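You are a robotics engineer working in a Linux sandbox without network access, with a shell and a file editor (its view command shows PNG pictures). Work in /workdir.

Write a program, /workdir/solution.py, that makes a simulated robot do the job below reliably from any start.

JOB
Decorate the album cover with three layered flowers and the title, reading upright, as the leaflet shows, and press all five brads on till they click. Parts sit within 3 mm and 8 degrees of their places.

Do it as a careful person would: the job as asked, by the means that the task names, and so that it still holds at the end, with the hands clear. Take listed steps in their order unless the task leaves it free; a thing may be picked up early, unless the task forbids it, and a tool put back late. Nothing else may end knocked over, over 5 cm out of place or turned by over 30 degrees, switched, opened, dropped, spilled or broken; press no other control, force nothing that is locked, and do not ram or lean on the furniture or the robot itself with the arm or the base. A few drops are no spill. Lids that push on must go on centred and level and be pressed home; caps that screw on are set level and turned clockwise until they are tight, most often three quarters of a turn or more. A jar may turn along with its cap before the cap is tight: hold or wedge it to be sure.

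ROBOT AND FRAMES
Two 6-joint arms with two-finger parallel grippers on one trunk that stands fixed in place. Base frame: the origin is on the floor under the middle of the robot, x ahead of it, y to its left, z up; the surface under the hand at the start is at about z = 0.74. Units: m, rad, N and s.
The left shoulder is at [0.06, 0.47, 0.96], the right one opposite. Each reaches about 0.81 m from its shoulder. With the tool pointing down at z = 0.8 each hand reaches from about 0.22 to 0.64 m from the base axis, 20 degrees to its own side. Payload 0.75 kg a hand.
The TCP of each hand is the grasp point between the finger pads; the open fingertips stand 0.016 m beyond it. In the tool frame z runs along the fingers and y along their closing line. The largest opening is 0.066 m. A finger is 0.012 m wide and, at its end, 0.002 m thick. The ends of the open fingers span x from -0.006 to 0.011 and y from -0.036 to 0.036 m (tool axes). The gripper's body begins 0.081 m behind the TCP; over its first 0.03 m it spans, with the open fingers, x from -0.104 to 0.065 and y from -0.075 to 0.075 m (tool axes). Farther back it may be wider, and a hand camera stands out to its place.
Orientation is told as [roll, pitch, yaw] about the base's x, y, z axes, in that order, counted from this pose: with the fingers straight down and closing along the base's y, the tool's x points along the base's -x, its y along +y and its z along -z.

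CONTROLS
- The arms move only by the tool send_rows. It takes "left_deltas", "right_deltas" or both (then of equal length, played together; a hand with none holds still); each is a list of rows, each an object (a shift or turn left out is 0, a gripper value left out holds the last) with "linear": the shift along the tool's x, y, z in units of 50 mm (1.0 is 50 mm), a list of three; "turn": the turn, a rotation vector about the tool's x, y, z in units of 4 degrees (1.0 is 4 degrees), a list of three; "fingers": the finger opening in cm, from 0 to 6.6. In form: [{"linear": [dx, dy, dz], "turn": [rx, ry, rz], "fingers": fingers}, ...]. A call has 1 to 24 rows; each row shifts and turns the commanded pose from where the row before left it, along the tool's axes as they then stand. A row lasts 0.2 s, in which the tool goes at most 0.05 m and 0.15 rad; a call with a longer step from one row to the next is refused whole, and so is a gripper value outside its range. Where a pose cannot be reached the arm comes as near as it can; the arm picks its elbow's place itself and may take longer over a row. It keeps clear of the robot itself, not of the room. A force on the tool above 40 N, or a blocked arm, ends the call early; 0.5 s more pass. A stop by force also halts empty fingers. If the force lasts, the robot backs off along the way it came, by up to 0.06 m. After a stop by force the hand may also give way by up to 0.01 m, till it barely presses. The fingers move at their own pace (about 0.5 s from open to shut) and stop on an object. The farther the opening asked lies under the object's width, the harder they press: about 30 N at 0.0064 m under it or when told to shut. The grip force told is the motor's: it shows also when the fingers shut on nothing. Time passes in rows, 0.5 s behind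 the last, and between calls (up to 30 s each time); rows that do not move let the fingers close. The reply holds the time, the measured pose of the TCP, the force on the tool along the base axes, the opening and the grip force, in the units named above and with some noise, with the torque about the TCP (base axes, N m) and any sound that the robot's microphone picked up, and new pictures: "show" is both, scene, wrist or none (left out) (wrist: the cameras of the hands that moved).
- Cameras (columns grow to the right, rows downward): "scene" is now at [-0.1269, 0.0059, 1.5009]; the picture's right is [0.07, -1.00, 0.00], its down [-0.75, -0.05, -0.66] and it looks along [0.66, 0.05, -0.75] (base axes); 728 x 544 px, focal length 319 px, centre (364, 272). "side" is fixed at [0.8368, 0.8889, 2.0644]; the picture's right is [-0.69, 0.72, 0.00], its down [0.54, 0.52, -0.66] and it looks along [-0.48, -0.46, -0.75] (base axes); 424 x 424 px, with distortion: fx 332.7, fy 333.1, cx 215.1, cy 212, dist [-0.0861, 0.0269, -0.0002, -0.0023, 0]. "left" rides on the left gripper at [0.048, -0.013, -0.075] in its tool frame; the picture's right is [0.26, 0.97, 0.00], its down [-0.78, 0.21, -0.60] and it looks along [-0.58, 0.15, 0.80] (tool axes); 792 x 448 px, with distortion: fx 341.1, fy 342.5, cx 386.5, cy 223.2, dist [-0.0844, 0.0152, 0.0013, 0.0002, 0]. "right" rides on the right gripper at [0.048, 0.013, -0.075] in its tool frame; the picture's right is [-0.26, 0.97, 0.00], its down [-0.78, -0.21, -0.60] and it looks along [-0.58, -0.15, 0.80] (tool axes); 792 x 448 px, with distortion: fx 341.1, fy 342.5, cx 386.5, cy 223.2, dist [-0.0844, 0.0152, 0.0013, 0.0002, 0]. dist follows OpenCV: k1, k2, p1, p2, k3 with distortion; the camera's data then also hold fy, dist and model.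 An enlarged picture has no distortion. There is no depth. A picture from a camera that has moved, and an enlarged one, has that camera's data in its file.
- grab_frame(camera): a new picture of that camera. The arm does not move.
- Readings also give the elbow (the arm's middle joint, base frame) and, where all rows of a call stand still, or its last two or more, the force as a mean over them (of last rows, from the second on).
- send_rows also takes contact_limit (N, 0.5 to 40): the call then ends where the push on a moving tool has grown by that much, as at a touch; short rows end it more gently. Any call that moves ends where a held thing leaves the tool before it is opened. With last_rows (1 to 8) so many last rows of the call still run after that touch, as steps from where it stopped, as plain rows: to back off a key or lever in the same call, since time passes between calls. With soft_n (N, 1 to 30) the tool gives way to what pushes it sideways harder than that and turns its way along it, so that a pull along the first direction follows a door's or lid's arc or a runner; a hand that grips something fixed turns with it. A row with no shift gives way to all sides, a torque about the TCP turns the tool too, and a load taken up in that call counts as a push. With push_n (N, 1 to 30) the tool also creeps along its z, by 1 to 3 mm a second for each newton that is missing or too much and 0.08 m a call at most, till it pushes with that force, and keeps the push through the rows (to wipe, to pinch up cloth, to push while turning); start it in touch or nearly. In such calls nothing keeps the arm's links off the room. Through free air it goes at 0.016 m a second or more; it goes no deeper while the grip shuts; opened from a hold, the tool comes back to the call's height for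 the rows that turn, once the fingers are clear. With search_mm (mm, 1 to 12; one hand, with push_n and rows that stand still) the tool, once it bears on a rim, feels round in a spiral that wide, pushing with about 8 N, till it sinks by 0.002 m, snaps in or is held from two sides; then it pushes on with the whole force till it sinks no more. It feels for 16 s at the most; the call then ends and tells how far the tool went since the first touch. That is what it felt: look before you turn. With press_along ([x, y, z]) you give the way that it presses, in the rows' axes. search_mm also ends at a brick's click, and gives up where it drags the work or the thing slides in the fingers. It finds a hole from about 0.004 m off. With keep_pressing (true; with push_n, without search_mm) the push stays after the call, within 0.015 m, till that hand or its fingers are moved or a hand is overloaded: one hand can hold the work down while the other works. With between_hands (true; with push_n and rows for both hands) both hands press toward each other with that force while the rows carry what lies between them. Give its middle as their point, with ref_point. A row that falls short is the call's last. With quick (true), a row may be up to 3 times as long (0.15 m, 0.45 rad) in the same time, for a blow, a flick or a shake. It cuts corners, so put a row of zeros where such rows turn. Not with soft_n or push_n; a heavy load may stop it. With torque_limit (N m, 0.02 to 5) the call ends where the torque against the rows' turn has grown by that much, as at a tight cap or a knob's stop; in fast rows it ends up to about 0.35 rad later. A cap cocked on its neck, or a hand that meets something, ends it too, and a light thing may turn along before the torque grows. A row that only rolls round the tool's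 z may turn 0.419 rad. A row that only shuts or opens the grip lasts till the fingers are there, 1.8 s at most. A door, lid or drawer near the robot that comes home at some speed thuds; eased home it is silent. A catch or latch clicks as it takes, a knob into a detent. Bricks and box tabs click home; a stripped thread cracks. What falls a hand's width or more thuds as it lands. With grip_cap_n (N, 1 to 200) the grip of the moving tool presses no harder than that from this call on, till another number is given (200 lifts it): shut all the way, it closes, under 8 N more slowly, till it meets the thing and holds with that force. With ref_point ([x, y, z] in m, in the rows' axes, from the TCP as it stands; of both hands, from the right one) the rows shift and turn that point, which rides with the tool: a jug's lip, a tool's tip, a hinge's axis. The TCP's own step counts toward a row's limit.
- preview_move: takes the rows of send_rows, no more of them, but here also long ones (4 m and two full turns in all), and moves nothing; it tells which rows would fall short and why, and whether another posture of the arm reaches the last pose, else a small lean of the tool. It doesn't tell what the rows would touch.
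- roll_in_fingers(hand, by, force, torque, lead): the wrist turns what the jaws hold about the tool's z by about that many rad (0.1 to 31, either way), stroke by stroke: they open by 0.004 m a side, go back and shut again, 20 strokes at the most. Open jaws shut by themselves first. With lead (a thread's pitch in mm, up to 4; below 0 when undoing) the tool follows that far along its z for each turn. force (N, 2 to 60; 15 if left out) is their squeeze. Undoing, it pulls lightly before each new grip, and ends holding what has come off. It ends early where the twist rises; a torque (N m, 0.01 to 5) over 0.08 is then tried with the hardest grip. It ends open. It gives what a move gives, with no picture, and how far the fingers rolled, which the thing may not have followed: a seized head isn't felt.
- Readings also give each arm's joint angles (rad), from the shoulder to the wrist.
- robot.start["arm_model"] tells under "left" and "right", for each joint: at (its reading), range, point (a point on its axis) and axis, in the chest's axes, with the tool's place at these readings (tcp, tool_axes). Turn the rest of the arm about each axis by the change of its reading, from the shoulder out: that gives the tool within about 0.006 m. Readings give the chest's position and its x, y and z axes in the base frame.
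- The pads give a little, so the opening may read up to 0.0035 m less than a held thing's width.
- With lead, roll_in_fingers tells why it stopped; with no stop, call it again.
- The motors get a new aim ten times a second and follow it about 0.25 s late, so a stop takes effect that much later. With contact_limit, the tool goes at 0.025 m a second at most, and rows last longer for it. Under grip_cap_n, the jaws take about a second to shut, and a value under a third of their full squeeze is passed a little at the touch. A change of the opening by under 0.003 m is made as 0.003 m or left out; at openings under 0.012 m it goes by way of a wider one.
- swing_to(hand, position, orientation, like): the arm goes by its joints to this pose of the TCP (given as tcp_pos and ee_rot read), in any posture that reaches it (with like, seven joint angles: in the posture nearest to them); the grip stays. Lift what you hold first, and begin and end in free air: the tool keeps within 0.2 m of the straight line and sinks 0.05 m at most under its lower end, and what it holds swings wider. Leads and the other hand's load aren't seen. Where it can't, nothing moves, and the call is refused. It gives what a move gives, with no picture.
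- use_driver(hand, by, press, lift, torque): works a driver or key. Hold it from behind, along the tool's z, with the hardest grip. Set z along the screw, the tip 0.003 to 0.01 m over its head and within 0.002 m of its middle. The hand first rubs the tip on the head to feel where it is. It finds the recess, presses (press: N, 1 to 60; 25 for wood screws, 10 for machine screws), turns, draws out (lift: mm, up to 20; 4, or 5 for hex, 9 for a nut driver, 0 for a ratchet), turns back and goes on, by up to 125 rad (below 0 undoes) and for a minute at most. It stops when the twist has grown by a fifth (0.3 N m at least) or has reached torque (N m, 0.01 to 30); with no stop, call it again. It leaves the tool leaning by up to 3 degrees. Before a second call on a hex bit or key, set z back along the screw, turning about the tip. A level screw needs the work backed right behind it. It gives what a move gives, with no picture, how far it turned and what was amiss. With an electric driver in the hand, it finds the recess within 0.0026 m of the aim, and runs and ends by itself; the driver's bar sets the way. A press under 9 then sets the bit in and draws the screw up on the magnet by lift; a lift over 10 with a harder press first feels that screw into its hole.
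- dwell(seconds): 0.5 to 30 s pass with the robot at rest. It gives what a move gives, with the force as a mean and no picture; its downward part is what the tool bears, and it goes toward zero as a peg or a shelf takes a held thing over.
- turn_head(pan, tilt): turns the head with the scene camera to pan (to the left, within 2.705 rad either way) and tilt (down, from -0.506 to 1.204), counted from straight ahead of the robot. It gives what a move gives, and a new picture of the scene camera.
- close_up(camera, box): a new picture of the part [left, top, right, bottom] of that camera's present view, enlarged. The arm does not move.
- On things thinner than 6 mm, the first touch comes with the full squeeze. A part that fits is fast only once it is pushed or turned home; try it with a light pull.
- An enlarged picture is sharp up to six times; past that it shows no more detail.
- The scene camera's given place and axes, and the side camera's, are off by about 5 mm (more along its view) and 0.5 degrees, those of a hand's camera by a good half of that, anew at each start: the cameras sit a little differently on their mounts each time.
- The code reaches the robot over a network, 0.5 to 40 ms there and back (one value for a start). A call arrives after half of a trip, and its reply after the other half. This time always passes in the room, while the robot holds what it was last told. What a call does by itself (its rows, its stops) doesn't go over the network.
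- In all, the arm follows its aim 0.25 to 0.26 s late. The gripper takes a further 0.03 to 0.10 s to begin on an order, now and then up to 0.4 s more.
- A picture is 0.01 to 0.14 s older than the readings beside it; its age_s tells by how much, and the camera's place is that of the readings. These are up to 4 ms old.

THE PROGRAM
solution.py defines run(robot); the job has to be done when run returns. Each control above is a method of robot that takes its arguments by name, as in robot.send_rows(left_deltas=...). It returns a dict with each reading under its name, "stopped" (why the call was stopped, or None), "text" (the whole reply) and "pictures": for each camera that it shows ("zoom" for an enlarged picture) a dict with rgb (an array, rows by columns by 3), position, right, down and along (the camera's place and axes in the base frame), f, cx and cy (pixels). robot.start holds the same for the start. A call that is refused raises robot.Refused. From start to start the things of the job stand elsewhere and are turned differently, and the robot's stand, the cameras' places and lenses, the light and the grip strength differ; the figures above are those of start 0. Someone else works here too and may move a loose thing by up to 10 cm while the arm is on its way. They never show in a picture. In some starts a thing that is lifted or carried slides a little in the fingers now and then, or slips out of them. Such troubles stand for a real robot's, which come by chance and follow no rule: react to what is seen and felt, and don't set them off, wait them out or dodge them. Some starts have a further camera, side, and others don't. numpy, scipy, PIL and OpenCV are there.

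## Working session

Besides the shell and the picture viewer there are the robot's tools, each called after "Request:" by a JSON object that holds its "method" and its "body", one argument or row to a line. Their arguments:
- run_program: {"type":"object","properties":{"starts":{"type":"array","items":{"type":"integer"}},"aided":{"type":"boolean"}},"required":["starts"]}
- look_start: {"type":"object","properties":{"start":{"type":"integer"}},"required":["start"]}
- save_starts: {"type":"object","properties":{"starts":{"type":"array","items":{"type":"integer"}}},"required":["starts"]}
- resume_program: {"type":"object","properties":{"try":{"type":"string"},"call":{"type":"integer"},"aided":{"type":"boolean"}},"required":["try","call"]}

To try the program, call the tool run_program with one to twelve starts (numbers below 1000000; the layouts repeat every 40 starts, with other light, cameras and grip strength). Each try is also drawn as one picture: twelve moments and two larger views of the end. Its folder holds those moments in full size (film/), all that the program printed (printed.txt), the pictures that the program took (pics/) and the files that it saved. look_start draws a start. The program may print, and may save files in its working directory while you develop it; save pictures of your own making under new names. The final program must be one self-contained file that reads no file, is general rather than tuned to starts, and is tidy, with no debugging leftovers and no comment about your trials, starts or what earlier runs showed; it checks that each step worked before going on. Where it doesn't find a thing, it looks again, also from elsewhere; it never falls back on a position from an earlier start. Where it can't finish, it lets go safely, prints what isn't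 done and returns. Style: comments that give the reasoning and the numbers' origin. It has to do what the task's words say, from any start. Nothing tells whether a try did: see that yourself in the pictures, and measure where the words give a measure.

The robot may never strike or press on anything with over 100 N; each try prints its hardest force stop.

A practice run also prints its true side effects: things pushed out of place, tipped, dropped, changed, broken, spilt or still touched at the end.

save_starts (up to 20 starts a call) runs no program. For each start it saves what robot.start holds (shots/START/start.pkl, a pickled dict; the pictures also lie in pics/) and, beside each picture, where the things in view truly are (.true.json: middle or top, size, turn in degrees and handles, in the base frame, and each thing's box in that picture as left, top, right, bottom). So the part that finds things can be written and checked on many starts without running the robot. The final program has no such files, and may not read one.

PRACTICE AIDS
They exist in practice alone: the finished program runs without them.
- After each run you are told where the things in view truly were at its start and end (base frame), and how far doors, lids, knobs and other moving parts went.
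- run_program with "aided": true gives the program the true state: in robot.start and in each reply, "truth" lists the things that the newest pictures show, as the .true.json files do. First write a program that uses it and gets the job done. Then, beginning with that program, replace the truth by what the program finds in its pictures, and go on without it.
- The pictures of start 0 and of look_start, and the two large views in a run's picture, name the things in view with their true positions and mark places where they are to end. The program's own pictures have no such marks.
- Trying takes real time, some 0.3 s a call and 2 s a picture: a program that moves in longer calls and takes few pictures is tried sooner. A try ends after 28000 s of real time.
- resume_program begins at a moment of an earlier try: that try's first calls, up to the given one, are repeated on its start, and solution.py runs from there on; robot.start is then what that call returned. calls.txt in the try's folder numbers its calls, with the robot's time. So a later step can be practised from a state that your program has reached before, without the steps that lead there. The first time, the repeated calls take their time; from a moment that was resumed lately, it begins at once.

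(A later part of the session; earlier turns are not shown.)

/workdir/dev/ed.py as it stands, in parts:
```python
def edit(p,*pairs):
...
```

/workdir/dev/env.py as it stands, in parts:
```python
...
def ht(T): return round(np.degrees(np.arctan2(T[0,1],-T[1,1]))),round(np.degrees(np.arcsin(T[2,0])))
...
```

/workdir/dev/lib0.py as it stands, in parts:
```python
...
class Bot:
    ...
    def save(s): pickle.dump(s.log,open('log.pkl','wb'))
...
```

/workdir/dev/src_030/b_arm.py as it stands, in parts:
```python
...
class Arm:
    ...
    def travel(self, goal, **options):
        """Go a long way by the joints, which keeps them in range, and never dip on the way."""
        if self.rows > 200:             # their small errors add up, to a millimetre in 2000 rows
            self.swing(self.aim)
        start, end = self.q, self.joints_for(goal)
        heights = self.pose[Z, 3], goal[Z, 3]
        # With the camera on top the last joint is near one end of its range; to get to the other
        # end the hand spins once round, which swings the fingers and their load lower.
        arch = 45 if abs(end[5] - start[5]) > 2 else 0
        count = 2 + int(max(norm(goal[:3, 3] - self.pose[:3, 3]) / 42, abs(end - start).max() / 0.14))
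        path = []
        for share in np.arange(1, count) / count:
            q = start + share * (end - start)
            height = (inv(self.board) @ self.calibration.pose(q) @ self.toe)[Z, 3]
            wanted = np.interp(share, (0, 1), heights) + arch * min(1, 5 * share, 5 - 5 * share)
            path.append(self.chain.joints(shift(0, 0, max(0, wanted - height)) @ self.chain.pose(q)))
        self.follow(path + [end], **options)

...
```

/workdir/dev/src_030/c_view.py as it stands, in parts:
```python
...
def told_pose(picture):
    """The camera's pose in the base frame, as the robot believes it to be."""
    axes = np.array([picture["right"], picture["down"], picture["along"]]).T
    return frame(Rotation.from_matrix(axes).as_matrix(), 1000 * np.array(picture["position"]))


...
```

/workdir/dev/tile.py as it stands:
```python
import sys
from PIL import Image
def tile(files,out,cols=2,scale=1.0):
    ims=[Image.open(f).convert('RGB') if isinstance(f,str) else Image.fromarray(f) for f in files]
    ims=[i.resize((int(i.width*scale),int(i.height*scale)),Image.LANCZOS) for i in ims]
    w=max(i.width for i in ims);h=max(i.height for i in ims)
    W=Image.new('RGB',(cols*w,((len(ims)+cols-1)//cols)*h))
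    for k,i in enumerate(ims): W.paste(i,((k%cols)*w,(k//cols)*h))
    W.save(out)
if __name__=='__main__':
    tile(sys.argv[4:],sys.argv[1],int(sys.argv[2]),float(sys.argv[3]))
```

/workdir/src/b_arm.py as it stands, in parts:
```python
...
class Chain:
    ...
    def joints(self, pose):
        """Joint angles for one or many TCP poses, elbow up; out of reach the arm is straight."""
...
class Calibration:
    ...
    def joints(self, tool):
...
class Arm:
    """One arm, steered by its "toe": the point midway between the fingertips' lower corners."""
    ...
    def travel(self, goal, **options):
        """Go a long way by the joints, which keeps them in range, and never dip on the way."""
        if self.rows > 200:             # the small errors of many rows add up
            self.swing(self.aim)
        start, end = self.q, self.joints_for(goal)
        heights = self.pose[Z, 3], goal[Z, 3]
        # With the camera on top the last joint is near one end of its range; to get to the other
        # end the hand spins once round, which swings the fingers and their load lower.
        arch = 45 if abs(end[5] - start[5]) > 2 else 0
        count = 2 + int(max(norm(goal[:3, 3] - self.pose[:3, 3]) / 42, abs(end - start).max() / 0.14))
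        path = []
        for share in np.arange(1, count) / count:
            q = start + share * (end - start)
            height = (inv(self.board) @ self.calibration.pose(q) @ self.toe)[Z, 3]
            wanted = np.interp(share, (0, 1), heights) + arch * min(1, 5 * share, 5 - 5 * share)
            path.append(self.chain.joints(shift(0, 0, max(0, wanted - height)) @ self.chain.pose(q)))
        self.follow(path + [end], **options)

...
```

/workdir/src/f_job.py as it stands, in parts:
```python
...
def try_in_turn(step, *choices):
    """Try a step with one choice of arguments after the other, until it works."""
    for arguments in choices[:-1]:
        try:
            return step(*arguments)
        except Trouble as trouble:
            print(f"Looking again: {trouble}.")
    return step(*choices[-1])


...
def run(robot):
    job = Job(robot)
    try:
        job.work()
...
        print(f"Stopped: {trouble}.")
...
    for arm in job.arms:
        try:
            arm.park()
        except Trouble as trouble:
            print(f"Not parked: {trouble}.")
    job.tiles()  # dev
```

View /workdir/view/cmp.png

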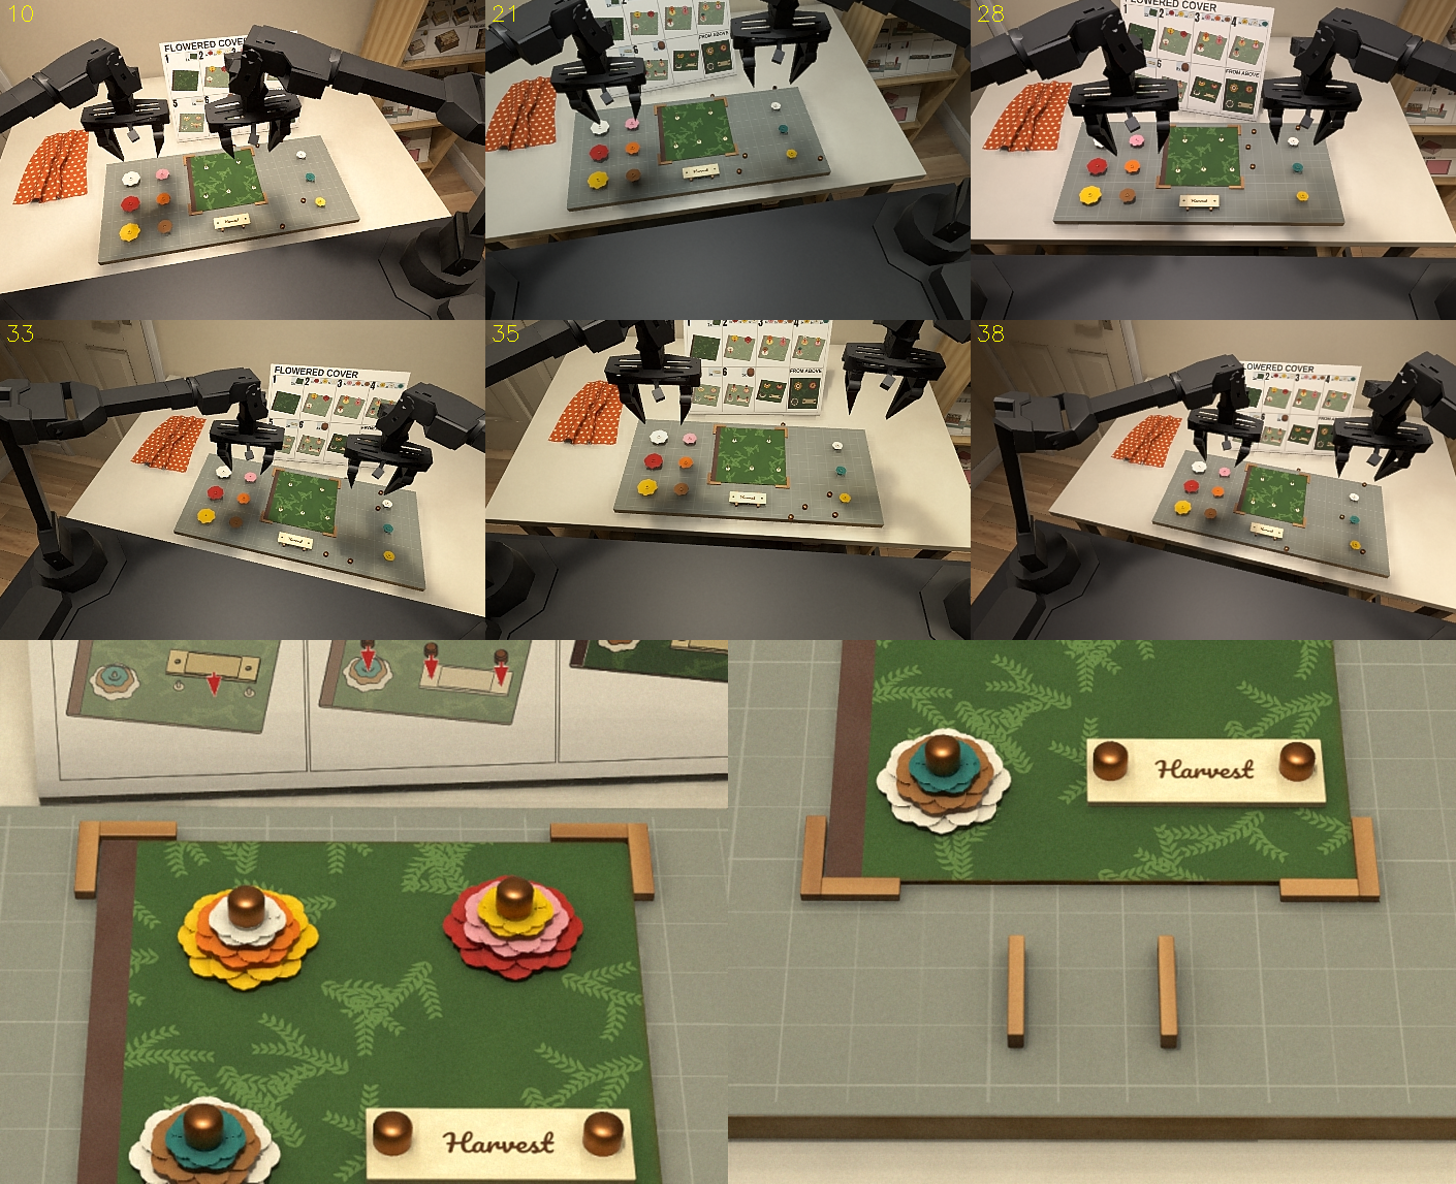

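```bash
cd /workdir/dev; python - <<'E'
from ed import edit
edit('b_arm.py',("# their small errors add up, to a millimetre in 2000 rows","# the small errors of many rows add up"))
edit('f_job.py',
("""    except Trouble as trouble:
        print(f"Stopped: {trouble}.")
        print("Not done:", ", ".join(part.name for part in job.parts if not part.done) or "everything")
""","""    except (Trouble, robot.Refused) as trouble:
        left_over = [part.name for part in job.parts if not part.done] if job.parts else ["all parts"]
        print(f"Stopped: {trouble}.")
        print("Not done:", ", ".join(left_over + ["the last check of the flowers"]))
"""))
E
cd ..; python dev/build.py; grep -n -E "NOTE|# dev|open\(|pickle|truth|start [0-9]|layout" solution.py; wc -l solution.py; tail -18 solution.py; cp solution.py dev/final_031.py
```

```text
1787 solution.py
                if isinstance(part.shape, Brad) == brads:
                    self.install(part)
            try_in_turn(self.straighten, (skew,), (skew,))


def run(robot):
    job = Job(robot)
    try:
        job.work()
    except (Trouble, robot.Refused) as trouble:
        left_over = [part.name for part in job.parts if not part.done] if job.parts else ["all parts"]
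        print(f"Stopped: {trouble}.")
        print("Not done:", ", ".join(left_over + ["the last check of the flowers"]))
    for arm in job.arms:
        try:
            arm.park()
        except Trouble as trouble:
            print(f"Not parked: {trouble}.")
```

Request:
{"method": "run_program", "body": {
  "starts": [400,401,402,403,404,405,406,407,408,409,410,411]
}}

```text
start 400: the program ran to its end; ended at 669 s after 419 calls; force stops 0; side effects: none; picture: runs/031_start400/film.png
truly, at the start (base frame, m): large paper rosette middle [0.545, 0.295, 0.772], turned -90.0 degrees; large paper rosette middle [0.365, 0.295, 0.772], turned -90.0 degrees; large paper rosette middle [0.455, 0.295, 0.772], turned -90.0 degrees; medium paper rosette middle [0.365, 0.205, 0.772], turned -90.0 degrees; medium paper rosette middle [0.455, 0.205, 0.772], turned -90.0 degrees; medium paper rosette middle [0.545, 0.205, 0.772], turned -90.0 degrees; small paper rosette middle [0.455, -0.22, 0.772], turned -90.0 degrees; small paper rosette middle [0.545, -0.22, 0.772], turned -90.0 degrees; small paper rosette middle [0.365, -0.22, 0.772], turned -90.0 degrees; title plate middle [0.35, 0.03, 0.77], turned -90.0 degrees; copper brad middle [0.448, -0.151, 0.763], turned 9.0 degrees; copper brad middle [0.649, -0.185, 0.745], turned 51.0 degrees; copper brad middle [0.323, -0.156, 0.763], turned -159.0 degrees; copper brad middle [0.392, -0.179, 0.763], turned 116.0 degrees; copper brad middle [0.577, -0.156, 0.763], turned -54.0 degrees; cover project board middle [0.465, 0.03, 0.757], turned -90.0 degrees
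truly, at the end (base frame, m): large paper rosette middle [0.545, 0.295, 0.772], turned -90.0 degrees; large paper rosette middle [0.555, 0.076, 0.763], turned -91.0 degrees; large paper rosette middle [0.347, -0.093, 0.76], turned -100.0 degrees; medium paper rosette middle [0.365, 0.205, 0.772], turned -90.0 degrees; medium paper rosette middle [0.455, 0.205, 0.772], turned -90.0 degrees; medium paper rosette middle [0.545, 0.205, 0.772], turned -90.0 degrees; small paper rosette middle [0.455, -0.22, 0.772], turned -90.0 degrees; small paper rosette middle [0.545, -0.22, 0.772], turned -90.0 degrees; small paper rosette middle [0.365, -0.22, 0.772], turned -90.0 degrees; title plate middle [0.349, 0.035, 0.77], turned -93.0 degrees; copper brad middle [0.448, -0.151, 0.763], turned 9.0 degrees; copper brad middle [0.649, -0.185, 0.745], turned 51.0 degrees; copper brad middle [0.323, -0.156, 0.763], turned -159.0 degrees; copper brad middle [0.392, -0.179, 0.763], turned 116.0 degrees; copper brad middle [0.577, -0.156, 0.763], turned -54.0 degrees; cloth middle [0.674, 0.533, 0.746], its own corners [[0.536, 0.636, 0.743], [0.535, 0.428, 0.745], [0.825, 0.453, 0.741], [0.811, 0.592, 0.741]], 59% lying open
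Looking again: the left arm did not get through (stopped in row 17 (left hand): the held thing left the tool; the commanded pose is now the measured one).
Looking again: the fingers have missed the large red rosette.
Looking again: the large red rosette does not go onto its post.
Looking again: the large red rosette does not go onto its post.
Looking again: the large red rosette does not go onto its post.
Looking again: the large red rosette does not go onto its post.
Looking again: the large red rosette does not go onto its post.
Looking again: the large red rosette does not go onto its post.
Looking again: the large red rosette does not go onto its post.
Looking again: the large red rosette does not go onto its post.
Looking again: the large red rosette does not go onto its post.
Looking again: the large red rosette does not go onto its post.
Looking again: the large red rosette does not go onto its post.
Stopped: the large red rosette could not be put in its place.
Not done: large red rosette, large white rosette, medium orange rosette, medium pink rosette, medium brown rosette, small white rosette, small yellow rosette, small teal rosette, title, brad 1, brad 2, brad 3, brad 4, brad 5, the last check of the flowers

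start 401: the program ran to its end; ended at 896 s after 607 calls; force stops 0; side effects: none; picture: runs/031_start401/film.png
truly, at the start (base frame, m): large paper rosette middle [0.545, 0.245, 0.772], turned -90.0 degrees; large paper rosette middle [0.365, 0.245, 0.772], turned -90.0 degrees; large paper rosette middle [0.455, 0.245, 0.772], turned -90.0 degrees; medium paper rosette middle [0.365, 0.155, 0.772], turned -90.0 degrees; medium paper rosette middle [0.455, 0.155, 0.772], turned -90.0 degrees; medium paper rosette middle [0.545, 0.155, 0.772], turned -90.0 degrees; small paper rosette middle [0.455, -0.27, 0.772], turned -90.0 degrees; small paper rosette middle [0.545, -0.27, 0.772], turned -90.0 degrees; small paper rosette middle [0.365, -0.27, 0.772], turned -90.0 degrees; title plate middle [0.35, -0.02, 0.77], turned -90.0 degrees; copper brad middle [0.401, -0.182, 0.763], turned 8.0 degrees; copper brad middle [0.592, -0.284, 0.763], turned -34.0 degrees; copper brad middle [0.319, -0.119, 0.763], turned 26.0 degrees; copper brad middle [0.566, -0.246, 0.763], turned 0.0 degrees; copper brad middle [0.377, -0.105, 0.763], turned -166.0 degrees; cover project board middle [0.465, -0.02, 0.757], turned -90.0 degrees
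truly, at the end (base frame, m): large paper rosette middle [0.449, 0.038, 0.763], turned -89.0 degrees; large paper rosette middle [0.555, 0.025, 0.763], turned -90.0 degrees; large paper rosette middle [0.559, -0.075, 0.763], turned -91.0 degrees; medium paper rosette middle [0.449, 0.037, 0.768], turned -89.0 degrees; medium paper rosette middle [0.554, 0.025, 0.768], turned -90.0 degrees; medium paper rosette middle [0.56, -0.075, 0.768], turned -87.0 degrees; small paper rosette middle [0.449, 0.037, 0.772], turned -92.0 degrees; small paper rosette middle [0.554, 0.025, 0.772], turned -90.0 degrees; small paper rosette middle [0.56, -0.075, 0.772], turned -87.0 degrees; title plate middle [0.454, -0.066, 0.763], turned -90.0 degrees; copper brad middle [0.454, -0.102, 0.77], turned 9.0 degrees; copper brad middle [0.559, -0.075, 0.78], turned -5.0 degrees; copper brad middle [0.554, 0.025, 0.78], turned 42.0 degrees; copper brad middle [0.449, 0.038, 0.78], turned 54.0 degrees; copper brad middle [0.454, -0.028, 0.77], turned -175.0 degrees; cloth middle [0.674, 0.483, 0.746], its own corners [[0.536, 0.585, 0.743], [0.535, 0.378, 0.745], [0.825, 0.403, 0.741], [0.812, 0.541, 0.741]], 59% lying open

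start 402: the program ran to its end; ended at 834 s after 588 calls; force stops 0; side effects: none; picture: runs/031_start402/film.png
truly, at the start (base frame, m): large paper rosette middle [0.545, 0.345, 0.772], turned -90.0 degrees; large paper rosette middle [0.365, 0.345, 0.772], turned -90.0 degrees; large paper rosette middle [0.455, 0.345, 0.772], turned -90.0 degrees; medium paper rosette middle [0.365, 0.255, 0.772], turned -90.0 degrees; medium paper rosette middle [0.455, 0.255, 0.772], turned -90.0 degrees; medium paper rosette middle [0.545, 0.255, 0.772], turned -90.0 degrees; small paper rosette middle [0.455, -0.17, 0.772], turned -90.0 degrees; small paper rosette middle [0.545, -0.17, 0.772], turned -90.0 degrees; small paper rosette middle [0.365, -0.17, 0.772], turned -90.0 degrees; title plate middle [0.35, 0.08, 0.77], turned -90.0 degrees; copper brad middle [0.547, -0.047, 0.763], turned -80.0 degrees; copper brad middle [0.312, -0.231, 0.763], turned 83.0 degrees; copper brad middle [0.626, -0.153, 0.763], turned -109.0 degrees; copper brad middle [0.357, -0.059, 0.763], turned 81.0 degrees; copper brad middle [0.494, -0.106, 0.763], turned -19.0 degrees; cover project board middle [0.465, 0.08, 0.757], turned -90.0 degrees
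truly, at the end (base frame, m): large paper rosette middle [0.449, 0.139, 0.763], turned -90.0 degrees; large paper rosette middle [0.554, 0.126, 0.763], turned -89.0 degrees; large paper rosette middle [0.56, 0.026, 0.763], turned -90.0 degrees; medium paper rosette middle [0.449, 0.139, 0.768], turned -90.0 degrees; medium paper rosette middle [0.554, 0.126, 0.768], turned -89.0 degrees; medium paper rosette middle [0.559, 0.025, 0.768], turned -88.0 degrees; small paper rosette middle [0.449, 0.138, 0.772], turned -90.0 degrees; small paper rosette middle [0.554, 0.125, 0.772], turned -91.0 degrees; small paper rosette middle [0.56, 0.025, 0.772], turned -88.0 degrees; title plate middle [0.454, 0.036, 0.763], turned -90.0 degrees; copper brad middle [0.559, 0.025, 0.78], turned -54.0 degrees; copper brad middle [0.449, 0.138, 0.78], turned 141.0 degrees; copper brad middle [0.454, 0.072, 0.77], turned -73.0 degrees; copper brad middle [0.554, 0.125, 0.78], turned 112.0 degrees; copper brad middle [0.454, -0.002, 0.77], turned -13.0 degrees; cloth middle [0.674, 0.583, 0.746], its own corners [[0.536, 0.685, 0.743], [0.535, 0.478, 0.745], [0.825, 0.503, 0.741], [0.812, 0.641, 0.741]], 59% lying open

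start 403: the program ran to its end; ended at 843 s after 584 calls; force stops 0; side effects: none; picture: runs/031_start403/film.png
truly, at the start (base frame, m): large paper rosette middle [0.595, 0.195, 0.772], turned -90.0 degrees; large paper rosette middle [0.415, 0.195, 0.772], turned -90.0 degrees; large paper rosette middle [0.505, 0.195, 0.772], turned -90.0 degrees; medium paper rosette middle [0.415, 0.105, 0.772], turned -90.0 degrees; medium paper rosette middle [0.505, 0.105, 0.772], turned -90.0 degrees; medium paper rosette middle [0.595, 0.105, 0.772], turned -90.0 degrees; small paper rosette middle [0.505, -0.32, 0.772], turned -90.0 degrees; small paper rosette middle [0.595, -0.32, 0.772], turned -90.0 degrees; small paper rosette middle [0.415, -0.32, 0.772], turned -90.0 degrees; title plate middle [0.4, -0.07, 0.77], turned -90.0 degrees; copper brad middle [0.547, -0.277, 0.763], turned -24.0 degrees; copper brad middle [0.371, -0.166, 0.763], turned 97.0 degrees; copper brad middle [0.379, -0.346, 0.763], turned -171.0 degrees; copper brad middle [0.638, -0.373, 0.763], turned -135.0 degrees; copper brad middle [0.38, -0.303, 0.763], turned 6.0 degrees; cover project board middle [0.515, -0.07, 0.757], turned -90.0 degrees
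truly, at the end (base frame, m): large paper rosette middle [0.5, -0.012, 0.763], turned -90.0 degrees; large paper rosette middle [0.605, -0.025, 0.763], turned -90.0 degrees; large paper rosette middle [0.61, -0.126, 0.763], turned -91.0 degrees; medium paper rosette middle [0.5, -0.013, 0.768], turned -90.0 degrees; medium paper rosette middle [0.605, -0.026, 0.768], turned -90.0 degrees; medium paper rosette middle [0.61, -0.125, 0.768], turned -90.0 degrees; small paper rosette middle [0.499, -0.013, 0.772], turned -89.0 degrees; small paper rosette middle [0.604, -0.026, 0.772], turned -90.0 degrees; small paper rosette middle [0.61, -0.125, 0.772], turned -90.0 degrees; title plate middle [0.505, -0.115, 0.763], turned -90.0 degrees; copper brad middle [0.609, -0.126, 0.78], turned -40.0 degrees; copper brad middle [0.499, -0.012, 0.78], turned 45.0 degrees; copper brad middle [0.504, -0.152, 0.77], turned 169.0 degrees; copper brad middle [0.604, -0.026, 0.78], turned -150.0 degrees; copper brad middle [0.504, -0.078, 0.77], turned -35.0 degrees; cloth middle [0.724, 0.433, 0.746], its own corners [[0.586, 0.535, 0.743], [0.585, 0.328, 0.745], [0.875, 0.353, 0.741], [0.862, 0.491, 0.741]], 59% lying open

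start 404: the program ran to its end; ended at 919 s after 632 calls; force stops 0; side effects: none; picture: runs/031_start404/film.png
truly, at the start (base frame, m): large paper rosette middle [0.595, 0.345, 0.772], turned -90.0 degrees; large paper rosette middle [0.415, 0.345, 0.772], turned -90.0 degrees; large paper rosette middle [0.505, 0.345, 0.772], turned -90.0 degrees; medium paper rosette middle [0.415, 0.255, 0.772], turned -90.0 degrees; medium paper rosette middle [0.505, 0.255, 0.772], turned -90.0 degrees; medium paper rosette middle [0.595, 0.255, 0.772], turned -90.0 degrees; small paper rosette middle [0.505, -0.17, 0.772], turned -90.0 degrees; small paper rosette middle [0.595, -0.17, 0.772], turned -90.0 degrees; small paper rosette middle [0.415, -0.17, 0.772], turned -90.0 degrees; title plate middle [0.4, 0.08, 0.77], turned -90.0 degrees; copper brad middle [0.402, -0.212, 0.763], turned 90.0 degrees; copper brad middle [0.352, -0.2, 0.763], turned 114.0 degrees; copper brad middle [0.639, -0.23, 0.763], turned 122.0 degrees; copper brad middle [0.563, -0.042, 0.763], turned 1.0 degrees; copper brad middle [0.499, -0.146, 0.763], turned -168.0 degrees; cover project board middle [0.515, 0.08, 0.757], turned -90.0 degrees
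truly, at the end (base frame, m): large paper rosette middle [0.499, 0.138, 0.763], turned -91.0 degrees; large paper rosette middle [0.604, 0.125, 0.763], turned -89.0 degrees; large paper rosette middle [0.609, 0.025, 0.763], turned -89.0 degrees; medium paper rosette middle [0.5, 0.138, 0.768], turned -90.0 degrees; medium paper rosette middle [0.605, 0.125, 0.768], turned -89.0 degrees; medium paper rosette middle [0.609, 0.025, 0.768], turned -90.0 degrees; small paper rosette middle [0.5, 0.138, 0.772], turned -90.0 degrees; small paper rosette middle [0.605, 0.125, 0.772], turned -89.0 degrees; small paper rosette middle [0.609, 0.025, 0.772], turned -91.0 degrees; title plate middle [0.504, 0.035, 0.763], turned -90.0 degrees; copper brad middle [0.609, 0.025, 0.78], turned 76.0 degrees; copper brad middle [0.504, 0.072, 0.77], turned 167.0 degrees; copper brad middle [0.604, 0.125, 0.78], turned 6.0 degrees; copper brad middle [0.504, -0.002, 0.77], turned -165.0 degrees
Looking again: the brad 5 is no longer where it was seen.

start 405: the program ran to its end; ended at 886 s after 572 calls; force stops 0; side effects: none; picture: runs/031_start405/film.png
truly, at the start (base frame, m): large paper rosette middle [0.595, 0.245, 0.772], turned -90.0 degrees; large paper rosette middle [0.415, 0.245, 0.772], turned -90.0 degrees; large paper rosette middle [0.505, 0.245, 0.772], turned -90.0 degrees; medium paper rosette middle [0.415, 0.155, 0.772], turned -90.0 degrees; medium paper rosette middle [0.505, 0.155, 0.772], turned -90.0 degrees; medium paper rosette middle [0.595, 0.155, 0.772], turned -90.0 degrees; small paper rosette middle [0.505, -0.27, 0.772], turned -90.0 degrees; small paper rosette middle [0.595, -0.27, 0.772], turned -90.0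 degrees; small paper rosette middle [0.415, -0.27, 0.772], turned -90.0 degrees; title plate middle [0.4, -0.02, 0.77], turned -90.0 degrees; copper brad middle [0.42, -0.109, 0.763], turned -69.0 degrees; copper brad middle [0.366, -0.133, 0.763], turned -159.0 degrees; copper brad middle [0.49, -0.156, 0.763], turned 36.0 degrees; cover project board middle [0.515, -0.02, 0.757], turned -90.0 degrees; fern album cover middle [0.555, -0.02, 0.769], turned -90.0 degrees
truly, at the end (base frame, m): large paper rosette middle [0.499, 0.038, 0.763], turned -89.0 degrees; large paper rosette middle [0.604, 0.025, 0.763], turned -91.0 degrees; large paper rosette middle [0.61, -0.075, 0.763], turned -91.0 degrees; medium paper rosette middle [0.499, 0.038, 0.768], turned -88.0 degrees; medium paper rosette middle [0.605, 0.025, 0.768], turned -89.0 degrees; medium paper rosette middle [0.61, -0.075, 0.768], turned -90.0 degrees; small paper rosette middle [0.499, 0.037, 0.772], turned -92.0 degrees; small paper rosette middle [0.604, 0.025, 0.772], turned -90.0 degrees; small paper rosette middle [0.609, -0.076, 0.772], turned -87.0 degrees; title plate middle [0.504, -0.066, 0.763], turned -90.0 degrees; copper brad middle [0.504, -0.103, 0.77], turned -83.0 degrees; copper brad middle [0.604, 0.024, 0.78], turned -149.0 degrees; copper brad middle [0.504, -0.029, 0.77], turned 51.0 degrees; copper brad middle [0.499, 0.037, 0.78], turned 58.0 degrees; copper brad middle [0.609, -0.076, 0.78], turned -104.0 degrees; cloth middle [0.724, 0.483, 0.746], its own corners [[0.586, 0.585, 0.743], [0.585, 0.378, 0.745], [0.875, 0.403, 0.741], [0.862, 0.541, 0.741]], 59% lying open

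start 406: the program ran to its end; ended at 869 s after 607 calls; force stops 0; side effects: none; picture: runs/031_start406/film.png
truly, at the start (base frame, m): large paper rosette middle [0.595, 0.345, 0.772], turned -90.0 degrees; large paper rosette middle [0.415, 0.345, 0.772], turned -90.0 degrees; large paper rosette middle [0.505, 0.345, 0.772], turned -90.0 degrees; medium paper rosette middle [0.415, 0.255, 0.772], turned -90.0 degrees; medium paper rosette middle [0.505, 0.255, 0.772], turned -90.0 degrees; medium paper rosette middle [0.595, 0.255, 0.772], turned -90.0 degrees; small paper rosette middle [0.505, -0.17, 0.772], turned -90.0 degrees; small paper rosette middle [0.595, -0.17, 0.772], turned -90.0 degrees; small paper rosette middle [0.415, -0.17, 0.772], turned -90.0 degrees; title plate middle [0.4, 0.08, 0.77], turned -90.0 degrees; copper brad middle [0.37, -0.073, 0.763], turned -85.0 degrees; copper brad middle [0.421, -0.022, 0.763], turned 170.0 degrees; copper brad middle [0.383, -0.234, 0.763], turned 54.0 degrees; copper brad middle [0.653, -0.197, 0.763], turned 158.0 degrees; copper brad middle [0.476, -0.142, 0.763], turned -102.0 degrees; cover project board middle [0.515, 0.08, 0.757], turned -90.0 degrees
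truly, at the end (base frame, m): large paper rosette middle [0.499, 0.138, 0.763], turned -90.0 degrees; large paper rosette middle [0.604, 0.125, 0.763], turned -90.0 degrees; large paper rosette middle [0.609, 0.025, 0.763], turned -90.0 degrees; medium paper rosette middle [0.5, 0.137, 0.768], turned -90.0 degrees; medium paper rosette middle [0.605, 0.124, 0.768], turned -90.0 degrees; medium paper rosette middle [0.609, 0.025, 0.768], turned -90.0 degrees; small paper rosette middle [0.5, 0.137, 0.772], turned -90.0 degrees; small paper rosette middle [0.604, 0.125, 0.772], turned -91.0 degrees; small paper rosette middle [0.609, 0.025, 0.772], turned -90.0 degrees; title plate middle [0.504, 0.035, 0.763], turned -90.0 degrees; copper brad middle [0.604, 0.125, 0.78], turned -70.0 degrees; copper brad middle [0.609, 0.025, 0.78], turned 144.0 degrees; copper brad middle [0.499, 0.138, 0.78], turned 118.0 degrees; copper brad middle [0.504, 0.072, 0.77], turned 168.0 degrees; copper brad middle [0.504, -0.002, 0.77], turned -73.0 degrees

start 407: the program ran to its end; ended at 920 s after 593 calls; force stops 0; side effects: none; picture: runs/031_start407/film.png
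truly, at the start (base frame, m): large paper rosette middle [0.595, 0.245, 0.772], turned -90.0 degrees; large paper rosette middle [0.415, 0.245, 0.772], turned -90.0 degrees; large paper rosette middle [0.505, 0.245, 0.772], turned -90.0 degrees; medium paper rosette middle [0.415, 0.155, 0.772], turned -90.0 degrees; medium paper rosette middle [0.505, 0.155, 0.772], turned -90.0 degrees; medium paper rosette middle [0.595, 0.155, 0.772], turned -90.0 degrees; small paper rosette middle [0.505, -0.27, 0.772], turned -90.0 degrees; small paper rosette middle [0.595, -0.27, 0.772], turned -90.0 degrees; small paper rosette middle [0.415, -0.27, 0.772], turned -90.0 degrees; title plate middle [0.4, -0.02, 0.77], turned -90.0 degrees; copper brad middle [0.387, -0.162, 0.763], turned -41.0 degrees; copper brad middle [0.433, -0.242, 0.763], turned -13.0 degrees; copper brad middle [0.67, -0.293, 0.763], turned 179.0 degrees; copper brad middle [0.676, -0.176, 0.763], turned -42.0 degrees; copper brad middle [0.422, -0.15, 0.763], turned -84.0 degrees; cover project board middle [0.515, -0.02, 0.757], turned -90.0 degrees
truly, at the end (base frame, m): large paper rosette middle [0.499, 0.037, 0.763], turned -89.0 degrees; large paper rosette middle [0.605, 0.024, 0.763], turned -90.0 degrees; large paper rosette middle [0.609, -0.075, 0.763], turned -91.0 degrees; medium paper rosette middle [0.5, 0.038, 0.768], turned -90.0 degrees; medium paper rosette middle [0.604, 0.024, 0.768], turned -88.0 degrees; medium paper rosette middle [0.609, -0.075, 0.768], turned -90.0 degrees; small paper rosette middle [0.5, 0.037, 0.772], turned -91.0 degrees; small paper rosette middle [0.604, 0.024, 0.772], turned -88.0 degrees; small paper rosette middle [0.609, -0.076, 0.772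], turned -90.0 degrees; title plate middle [0.504, -0.066, 0.763], turned -90.0 degrees; copper brad middle [0.604, 0.024, 0.78], turned -15.0 degrees; copper brad middle [0.504, -0.029, 0.77], turned 49.0 degrees; copper brad middle [0.609, -0.076, 0.78], turned -144.0 degrees; copper brad middle [0.504, -0.103, 0.77], turned -55.0 degrees; copper brad middle [0.499, 0.037, 0.78], turned 0.0 degrees; cloth middle [0.724, 0.483, 0.746], its own corners [[0.586, 0.585, 0.743], [0.585, 0.378, 0.745], [0.875, 0.403, 0.741], [0.862, 0.541, 0.741]], 59% lying open

start 408: the program ran to its end; ended at 860 s after 570 calls; force stops 0; side effects: none; picture: runs/031_start408/film.png
truly, at the start (base frame, m): large paper rosette middle [0.595, 0.345, 0.772], turned -90.0 degrees; large paper rosette middle [0.415, 0.345, 0.772], turned -90.0 degrees; large paper rosette middle [0.505, 0.345, 0.772], turned -90.0 degrees; medium paper rosette middle [0.415, 0.255, 0.772], turned -90.0 degrees; medium paper rosette middle [0.505, 0.255, 0.772], turned -90.0 degrees; medium paper rosette middle [0.595, 0.255, 0.772], turned -90.0 degrees; small paper rosette middle [0.505, -0.17, 0.772], turned -90.0 degrees; small paper rosette middle [0.595, -0.17, 0.772], turned -90.0 degrees; small paper rosette middle [0.415, -0.17, 0.772], turned -90.0 degrees; title plate middle [0.4, 0.08, 0.77], turned -90.0 degrees; copper brad middle [0.461, -0.113, 0.763], turned 148.0 degrees; copper brad middle [0.497, -0.097, 0.763], turned -81.0 degrees; copper brad middle [0.356, -0.177, 0.763], turned 31.0 degrees; copper brad middle [0.375, -0.231, 0.763], turned -89.0 degrees; copper brad middle [0.659, -0.12, 0.763], turned 161.0 degrees; cover project board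 middle [0.515, 0.08, 0.757], turned -90.0 degrees
truly, at the end (base frame, m): large paper rosette middle [0.499, 0.138, 0.763], turned -90.0 degrees; large paper rosette middle [0.604, 0.125, 0.763], turned -90.0 degrees; large paper rosette middle [0.609, 0.025, 0.763], turned -90.0 degrees; medium paper rosette middle [0.499, 0.138, 0.768], turned -91.0 degrees; medium paper rosette middle [0.605, 0.124, 0.768], turned -89.0 degrees; medium paper rosette middle [0.609, 0.025, 0.768], turned -90.0 degrees; small paper rosette middle [0.499, 0.137, 0.772], turned -91.0 degrees; small paper rosette middle [0.604, 0.125, 0.772], turned -90.0 degrees; small paper rosette middle [0.609, 0.024, 0.772], turned -90.0 degrees; title plate middle [0.504, 0.035, 0.763], turned -90.0 degrees; copper brad middle [0.604, 0.125, 0.78], turned 149.0 degrees; copper brad middle [0.609, 0.025, 0.78], turned 56.0 degrees; copper brad middle [0.504, 0.072, 0.77], turned 28.0 degrees; copper brad middle [0.504, -0.002, 0.77], turned 156.0 degrees
Looking again: the brad 3 is no longer where it was seen.

start 409: the program ran to its end; ended at 775 s after 551 calls; force stops 0; side effects: none; picture: runs/031_start409/film.png
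truly, at the start (base frame, m): large paper rosette middle [0.495, 0.295, 0.772], turned -90.0 degrees; large paper rosette middle [0.315, 0.295, 0.772], turned -90.0 degrees; large paper rosette middle [0.405, 0.295, 0.772], turned -90.0 degrees; medium paper rosette middle [0.315, 0.205, 0.772], turned -90.0 degrees; medium paper rosette middle [0.405, 0.205, 0.772], turned -90.0 degrees; medium paper rosette middle [0.495, 0.205, 0.772], turned -90.0 degrees; small paper rosette middle [0.405, -0.22, 0.772], turned -90.0 degrees; small paper rosette middle [0.495, -0.22, 0.772], turned -90.0 degrees; small paper rosette middle [0.315, -0.22, 0.772], turned -90.0 degrees; title plate middle [0.3, 0.03, 0.77], turned -90.0 degrees; copper brad middle [0.386, -0.139, 0.763], turned -98.0 degrees; copper brad middle [0.308, -0.185, 0.763], turned -56.0 degrees; copper brad middle [0.36, -0.189, 0.763], turned -163.0 degrees; copper brad middle [0.282, -0.217, 0.763], turned -117.0 degrees; copper brad middle [0.407, -0.104, 0.763], turned 106.0 degrees; cover project board middle [0.415, 0.03, 0.757], turned -90.0 degrees
truly, at the end (base frame, m): large paper rosette middle [0.4, 0.088, 0.763], turned -89.0 degrees; large paper rosette middle [0.504, 0.075, 0.763], turned -90.0 degrees; large paper rosette middle [0.51, -0.025, 0.763], turned -90.0 degrees; medium paper rosette middle [0.4, 0.088, 0.768], turned -90.0 degrees; medium paper rosette middle [0.505, 0.075, 0.768], turned -90.0 degrees; medium paper rosette middle [0.509, -0.025, 0.768], turned -90.0 degrees; small paper rosette middle [0.4, 0.088, 0.772], turned -91.0 degrees; small paper rosette middle [0.505, 0.075, 0.772], turned -90.0 degrees; small paper rosette middle [0.51, -0.025, 0.772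], turned -87.0 degrees; title plate middle [0.404, -0.015, 0.763], turned -90.0 degrees; copper brad middle [0.51, -0.025, 0.78], turned -77.0 degrees; copper brad middle [0.405, 0.022, 0.77], turned -8.0 degrees; copper brad middle [0.405, -0.052, 0.77], turned -101.0 degrees; copper brad middle [0.505, 0.075, 0.78], turned 141.0 degrees; cloth middle [0.624, 0.533, 0.746], its own corners [[0.486, 0.635, 0.743], [0.485, 0.428, 0.745], [0.775, 0.453, 0.741], [0.762, 0.591, 0.741]], 59% lying open

start 410: the program ran to its end; ended at 901 s after 607 calls; force stops 0; side effects: none; picture: runs/031_start410/film.png
truly, at the start (base frame, m): large paper rosette middle [0.495, 0.195, 0.772], turned -90.0 degrees; large paper rosette middle [0.315, 0.195, 0.772], turned -90.0 degrees; large paper rosette middle [0.405, 0.195, 0.772], turned -90.0 degrees; medium paper rosette middle [0.315, 0.105, 0.772], turned -90.0 degrees; medium paper rosette middle [0.405, 0.105, 0.772], turned -90.0 degrees; medium paper rosette middle [0.495, 0.105, 0.772], turned -90.0 degrees; small paper rosette middle [0.405, -0.32, 0.772], turned -90.0 degrees; small paper rosette middle [0.495, -0.32, 0.772], turned -90.0 degrees; small paper rosette middle [0.315, -0.32, 0.772], turned -90.0 degrees; title plate middle [0.3, -0.07, 0.77], turned -90.0 degrees; copper brad middle [0.577, -0.279, 0.763], turned -143.0 degrees; cover project board middle [0.415, -0.07, 0.757], turned -90.0 degrees; fern album cover middle [0.455, -0.07, 0.769], turned -90.0 degrees; flower cover leaflet middle [0.742, -0.152, 0.873], turned -90.0 degrees
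truly, at the end (base frame, m): large paper rosette middle [0.399, -0.011, 0.763], turned -90.0 degrees; large paper rosette middle [0.505, -0.025, 0.763], turned -90.0 degrees; large paper rosette middle [0.51, -0.125, 0.763], turned -90.0 degrees; medium paper rosette middle [0.4, -0.012, 0.768], turned -89.0 degrees; medium paper rosette middle [0.505, -0.025, 0.768], turned -90.0 degrees; medium paper rosette middle [0.51, -0.125, 0.768], turned -90.0 degrees; small paper rosette middle [0.4, -0.011, 0.772], turned -90.0 degrees; small paper rosette middle [0.505, -0.025, 0.772], turned -90.0 degrees; small paper rosette middle [0.51, -0.125, 0.772], turned -88.0 degrees; title plate middle [0.404, -0.115, 0.763], turned -90.0 degrees; copper brad middle [0.51, -0.125, 0.78], turned 48.0 degrees; copper brad middle [0.405, -0.078, 0.77], turned -9.0 degrees; copper brad middle [0.405, -0.152, 0.77], turned -37.0 degrees; copper brad middle [0.4, -0.012, 0.78], turned 146.0 degrees; copper brad middle [0.505, -0.025, 0.78], turned -120.0 degrees; cloth middle [0.624, 0.433, 0.746], its own corners [[0.486, 0.535, 0.743], [0.485, 0.328, 0.745], [0.775, 0.353, 0.741], [0.761, 0.492, 0.741]], 59% lying open

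start 411: the program ran to its end; ended at 885 s after 582 calls; force stops 0; side effects: none; picture: runs/031_start411/film.png
truly, at the start (base frame, m): large paper rosette middle [0.495, 0.295, 0.772], turned -90.0 degrees; large paper rosette middle [0.315, 0.295, 0.772], turned -90.0 degrees; large paper rosette middle [0.405, 0.295, 0.772], turned -90.0 degrees; medium paper rosette middle [0.315, 0.205, 0.772], turned -90.0 degrees; medium paper rosette middle [0.405, 0.205, 0.772], turned -90.0 degrees; medium paper rosette middle [0.495, 0.205, 0.772], turned -90.0 degrees; small paper rosette middle [0.405, -0.22, 0.772], turned -90.0 degrees; small paper rosette middle [0.495, -0.22, 0.772], turned -90.0 degrees; small paper rosette middle [0.315, -0.22, 0.772], turned -90.0 degrees; title plate middle [0.3, 0.03, 0.77], turned -90.0 degrees; copper brad middle [0.26, -0.217, 0.763], turned -103.0 degrees; copper brad middle [0.531, -0.125, 0.763], turned -84.0 degrees; copper brad middle [0.529, -0.165, 0.763], turned 124.0 degrees; copper brad middle [0.29, -0.073, 0.763], turned 17.0 degrees; copper brad middle [0.615, -0.117, 0.747], turned 46.0 degrees; cover project board middle [0.415, 0.03, 0.757], turned -90.0 degrees
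truly, at the end (base frame, m): large paper rosette middle [0.4, 0.087, 0.763], turned -89.0 degrees; large paper rosette middle [0.505, 0.075, 0.763], turned -90.0 degrees; large paper rosette middle [0.51, -0.025, 0.763], turned -90.0 degrees; medium paper rosette middle [0.399, 0.087, 0.768], turned -91.0 degrees; medium paper rosette middle [0.504, 0.074, 0.768], turned -89.0 degrees; medium paper rosette middle [0.509, -0.025, 0.768], turned -91.0 degrees; small paper rosette middle [0.4, 0.087, 0.772], turned -92.0 degrees; small paper rosette middle [0.504, 0.074, 0.772], turned -91.0 degrees; small paper rosette middle [0.51, -0.026, 0.772], turned -89.0 degrees; title plate middle [0.404, -0.016, 0.763], turned -90.0 degrees; copper brad middle [0.404, 0.021, 0.77], turned -165.0 degrees; copper brad middle [0.509, -0.026, 0.78], turned -78.0 degrees; copper brad middle [0.399, 0.087, 0.78], turned 122.0 degrees; copper brad middle [0.504, 0.074, 0.78], turned 41.0 degrees; copper brad middle [0.404, -0.053, 0.77], turned -21.0 degrees; cloth middle [0.624, 0.533, 0.746], its own corners [[0.486, 0.635, 0.743], [0.485, 0.428, 0.745], [0.775, 0.453, 0.741], [0.762, 0.591, 0.741]], 59% lying open
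```

```bash
cd /workdir; ls runs/031_start400; ls runs/031_start400/pics | sed -n 28,100p | tr '\n' ' '; sed -n 60,64p runs/031_start400/calls.txt | cut -c1-200
```

```text
calls.txt
film
film.png
pics
printed.txt
solution.py
023_right.png 033_left.json 033_left.png 036_left.json 036_left.png 042_left.json 042_left.png 047_left.json 047_left.png 053_left.json 053_left.png 058_left.json 058_left.png 060_left.json 060_left.png 067_left.json 067_left.png 074_left.json 074_left.png 077_left.json 077_left.png 082_left.json 082_left.png 097_right.json 097_right.png 101_right.json 101_right.png 108_right.json 108_right.png 118_right.json 118_right.png 121_zoom.json 121_zoom.png 122_zoom.json 122_zoom.png 123_zoom.json 123_zoom.png 124_zoom.json 124_zoom.png 125_zoom.json 125_zoom.png 126_zoom.json 126_zoom.png 129_right.json 129_right.png 131_right.json 131_right.png 136_right.json 136_right.png 148_right.json 148_right.png 152_right.json 152_right.png 156_right.json 156_right.png 160_right.json 160_right.png 163_right.json 163_right.png 178_right.json 178_right.png 180_right.json 180_right.png 186_right.json 186_right.png 192_right.json 192_right.png 194_right.json 194_right.png 208_right.json 208_right.png 210_right.json 210_right.png 60 124.0 s send_rows
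61 134.5 s send_rows
62 135.2 s send_rows
63 136.8 s send_rows
64 138.4 s send_rows
```

```bash
cd /workdir; python - <<'E'
from PIL import Image,ImageDraw
import glob
ns=[82,97,101,108,118,129,136,148,152,156,160,163,178,186,192,194]
o=Image.new('RGB',(4*396,4*224))
for k,n in enumerate(ns):
    im=Image.open(glob.glob(f'runs/031_start400/pics/{n:03d}_*.png')[0]).convert('RGB').resize((396,224)); ImageDraw.Draw(im).text((3,3),str(n),fill='yellow')
    o.paste(im,(k%4*396,k//4*224))
o.save('view/f400.png')
E
```

```text
(no output)
```

View /workdir/view/f400.png

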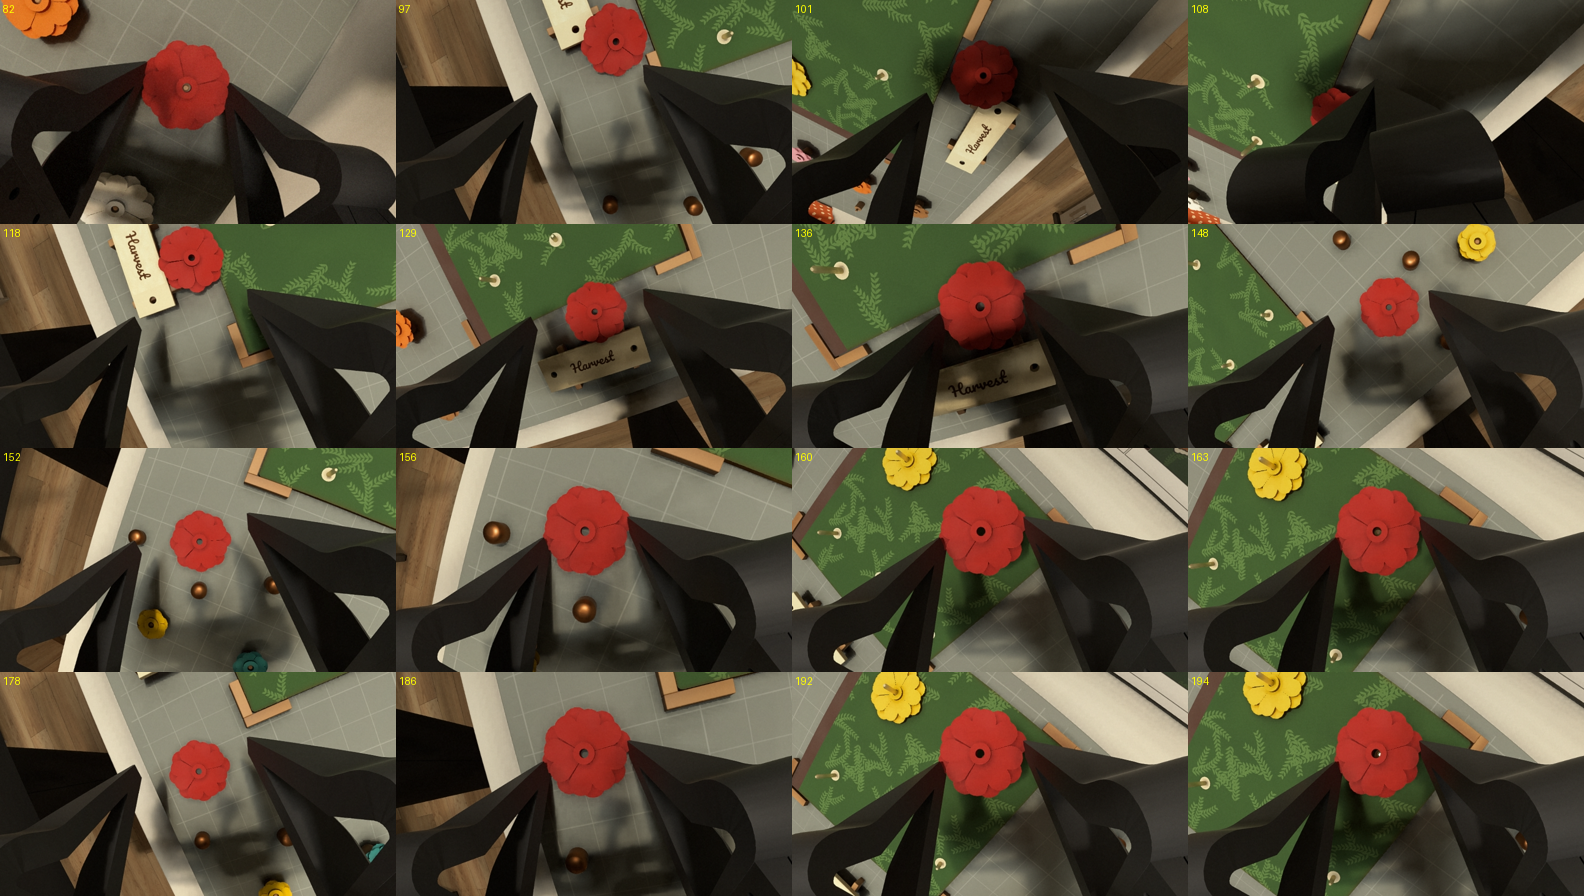

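```bash
cd /workdir/dev; python - <<'E'
from env import *
st=pickle.load(open('/workdir/shots/0/start.pkl','rb')); a=Arm(type('F',(),{'start':st}),'right')
m=inv(a.reading)@told_pose(st['pictures']['right'])
for f in sorted(glob.glob('/workdir/runs/031_start400/pics/*_right.json')):
    n=int(os.path.basename(f)[:3])
    if 145<n<260:
        p=json.load(open(f)); T=told_pose(p)@inv(m); print(n,a.chain.joints(T),ht(T),T[:3,3].round())
E
```

```text
148 [ 1.06  0.59  1.64 -0.66  1.08 -1.07] (-36, 33) [ 369. -135.  823.]
152 [0.54 0.59 1.65 0.69 1.07 1.2 ] (120, 34) [ 382. -148.  824.]
156 [0.55 0.69 1.65 0.7  0.98 1.15] (120, 32) [ 383. -147.  776.]
160 [0.66 0.96 0.92 0.29 0.79 2.68] (56, 30) [557. -36. 819.]
163 [0.71 0.95 1.01 0.06 0.67 3.04] (44, 30) [553. -38. 801.]
178 [0.78 0.42 1.96 0.75 0.46 1.98] (76, 29) [ 345. -101.  820.]
180 [0.74 0.43 1.93 0.79 0.57 1.76] (86, 30) [ 344. -107.  822.]
186 [0.74 0.54 1.95 0.98 0.47 1.55] (86, 30) [ 343. -106.  776.]
192 [0.69 0.96 0.92 0.15 0.78 2.91] (49, 28) [556. -36. 818.]
194 [0.72 0.96 0.98 0.02 0.71 3.05] (46, 28) [551. -37. 801.]
208 [0.79 0.42 1.96 0.75 0.46 1.98] (76, 29) [ 343. -101.  820.]
210 [0.74 0.43 1.93 0.8  0.59 1.74] (88, 30) [ 341. -106.  822.]
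214 [0.75 0.54 1.95 0.97 0.47 1.54] (87, 30) [ 340. -104.  776.]
218 [0.69 0.96 0.91 0.13 0.79 2.92] (48, 28) [556. -35. 818.]
220 [0.72 0.97 0.96 0.02 0.73 3.04] (46, 28) [553. -36. 800.]
235 [0.79 0.42 1.96 0.76 0.45 1.97] (76, 29) [ 343. -102.  819.]
237 [0.74 0.42 1.94 0.8  0.57 1.77] (86, 30) [ 341. -108.  822.]
242 [0.75 0.54 1.96 0.98 0.46 1.56] (85, 30) [ 341. -107.  775.]
246 [0.69 0.96 0.92 0.13 0.78 2.94] (48, 28) [555. -35. 818.]
248 [0.72 0.96 0.97 0.02 0.71 3.05] (45, 28) [553. -37. 799.]
```

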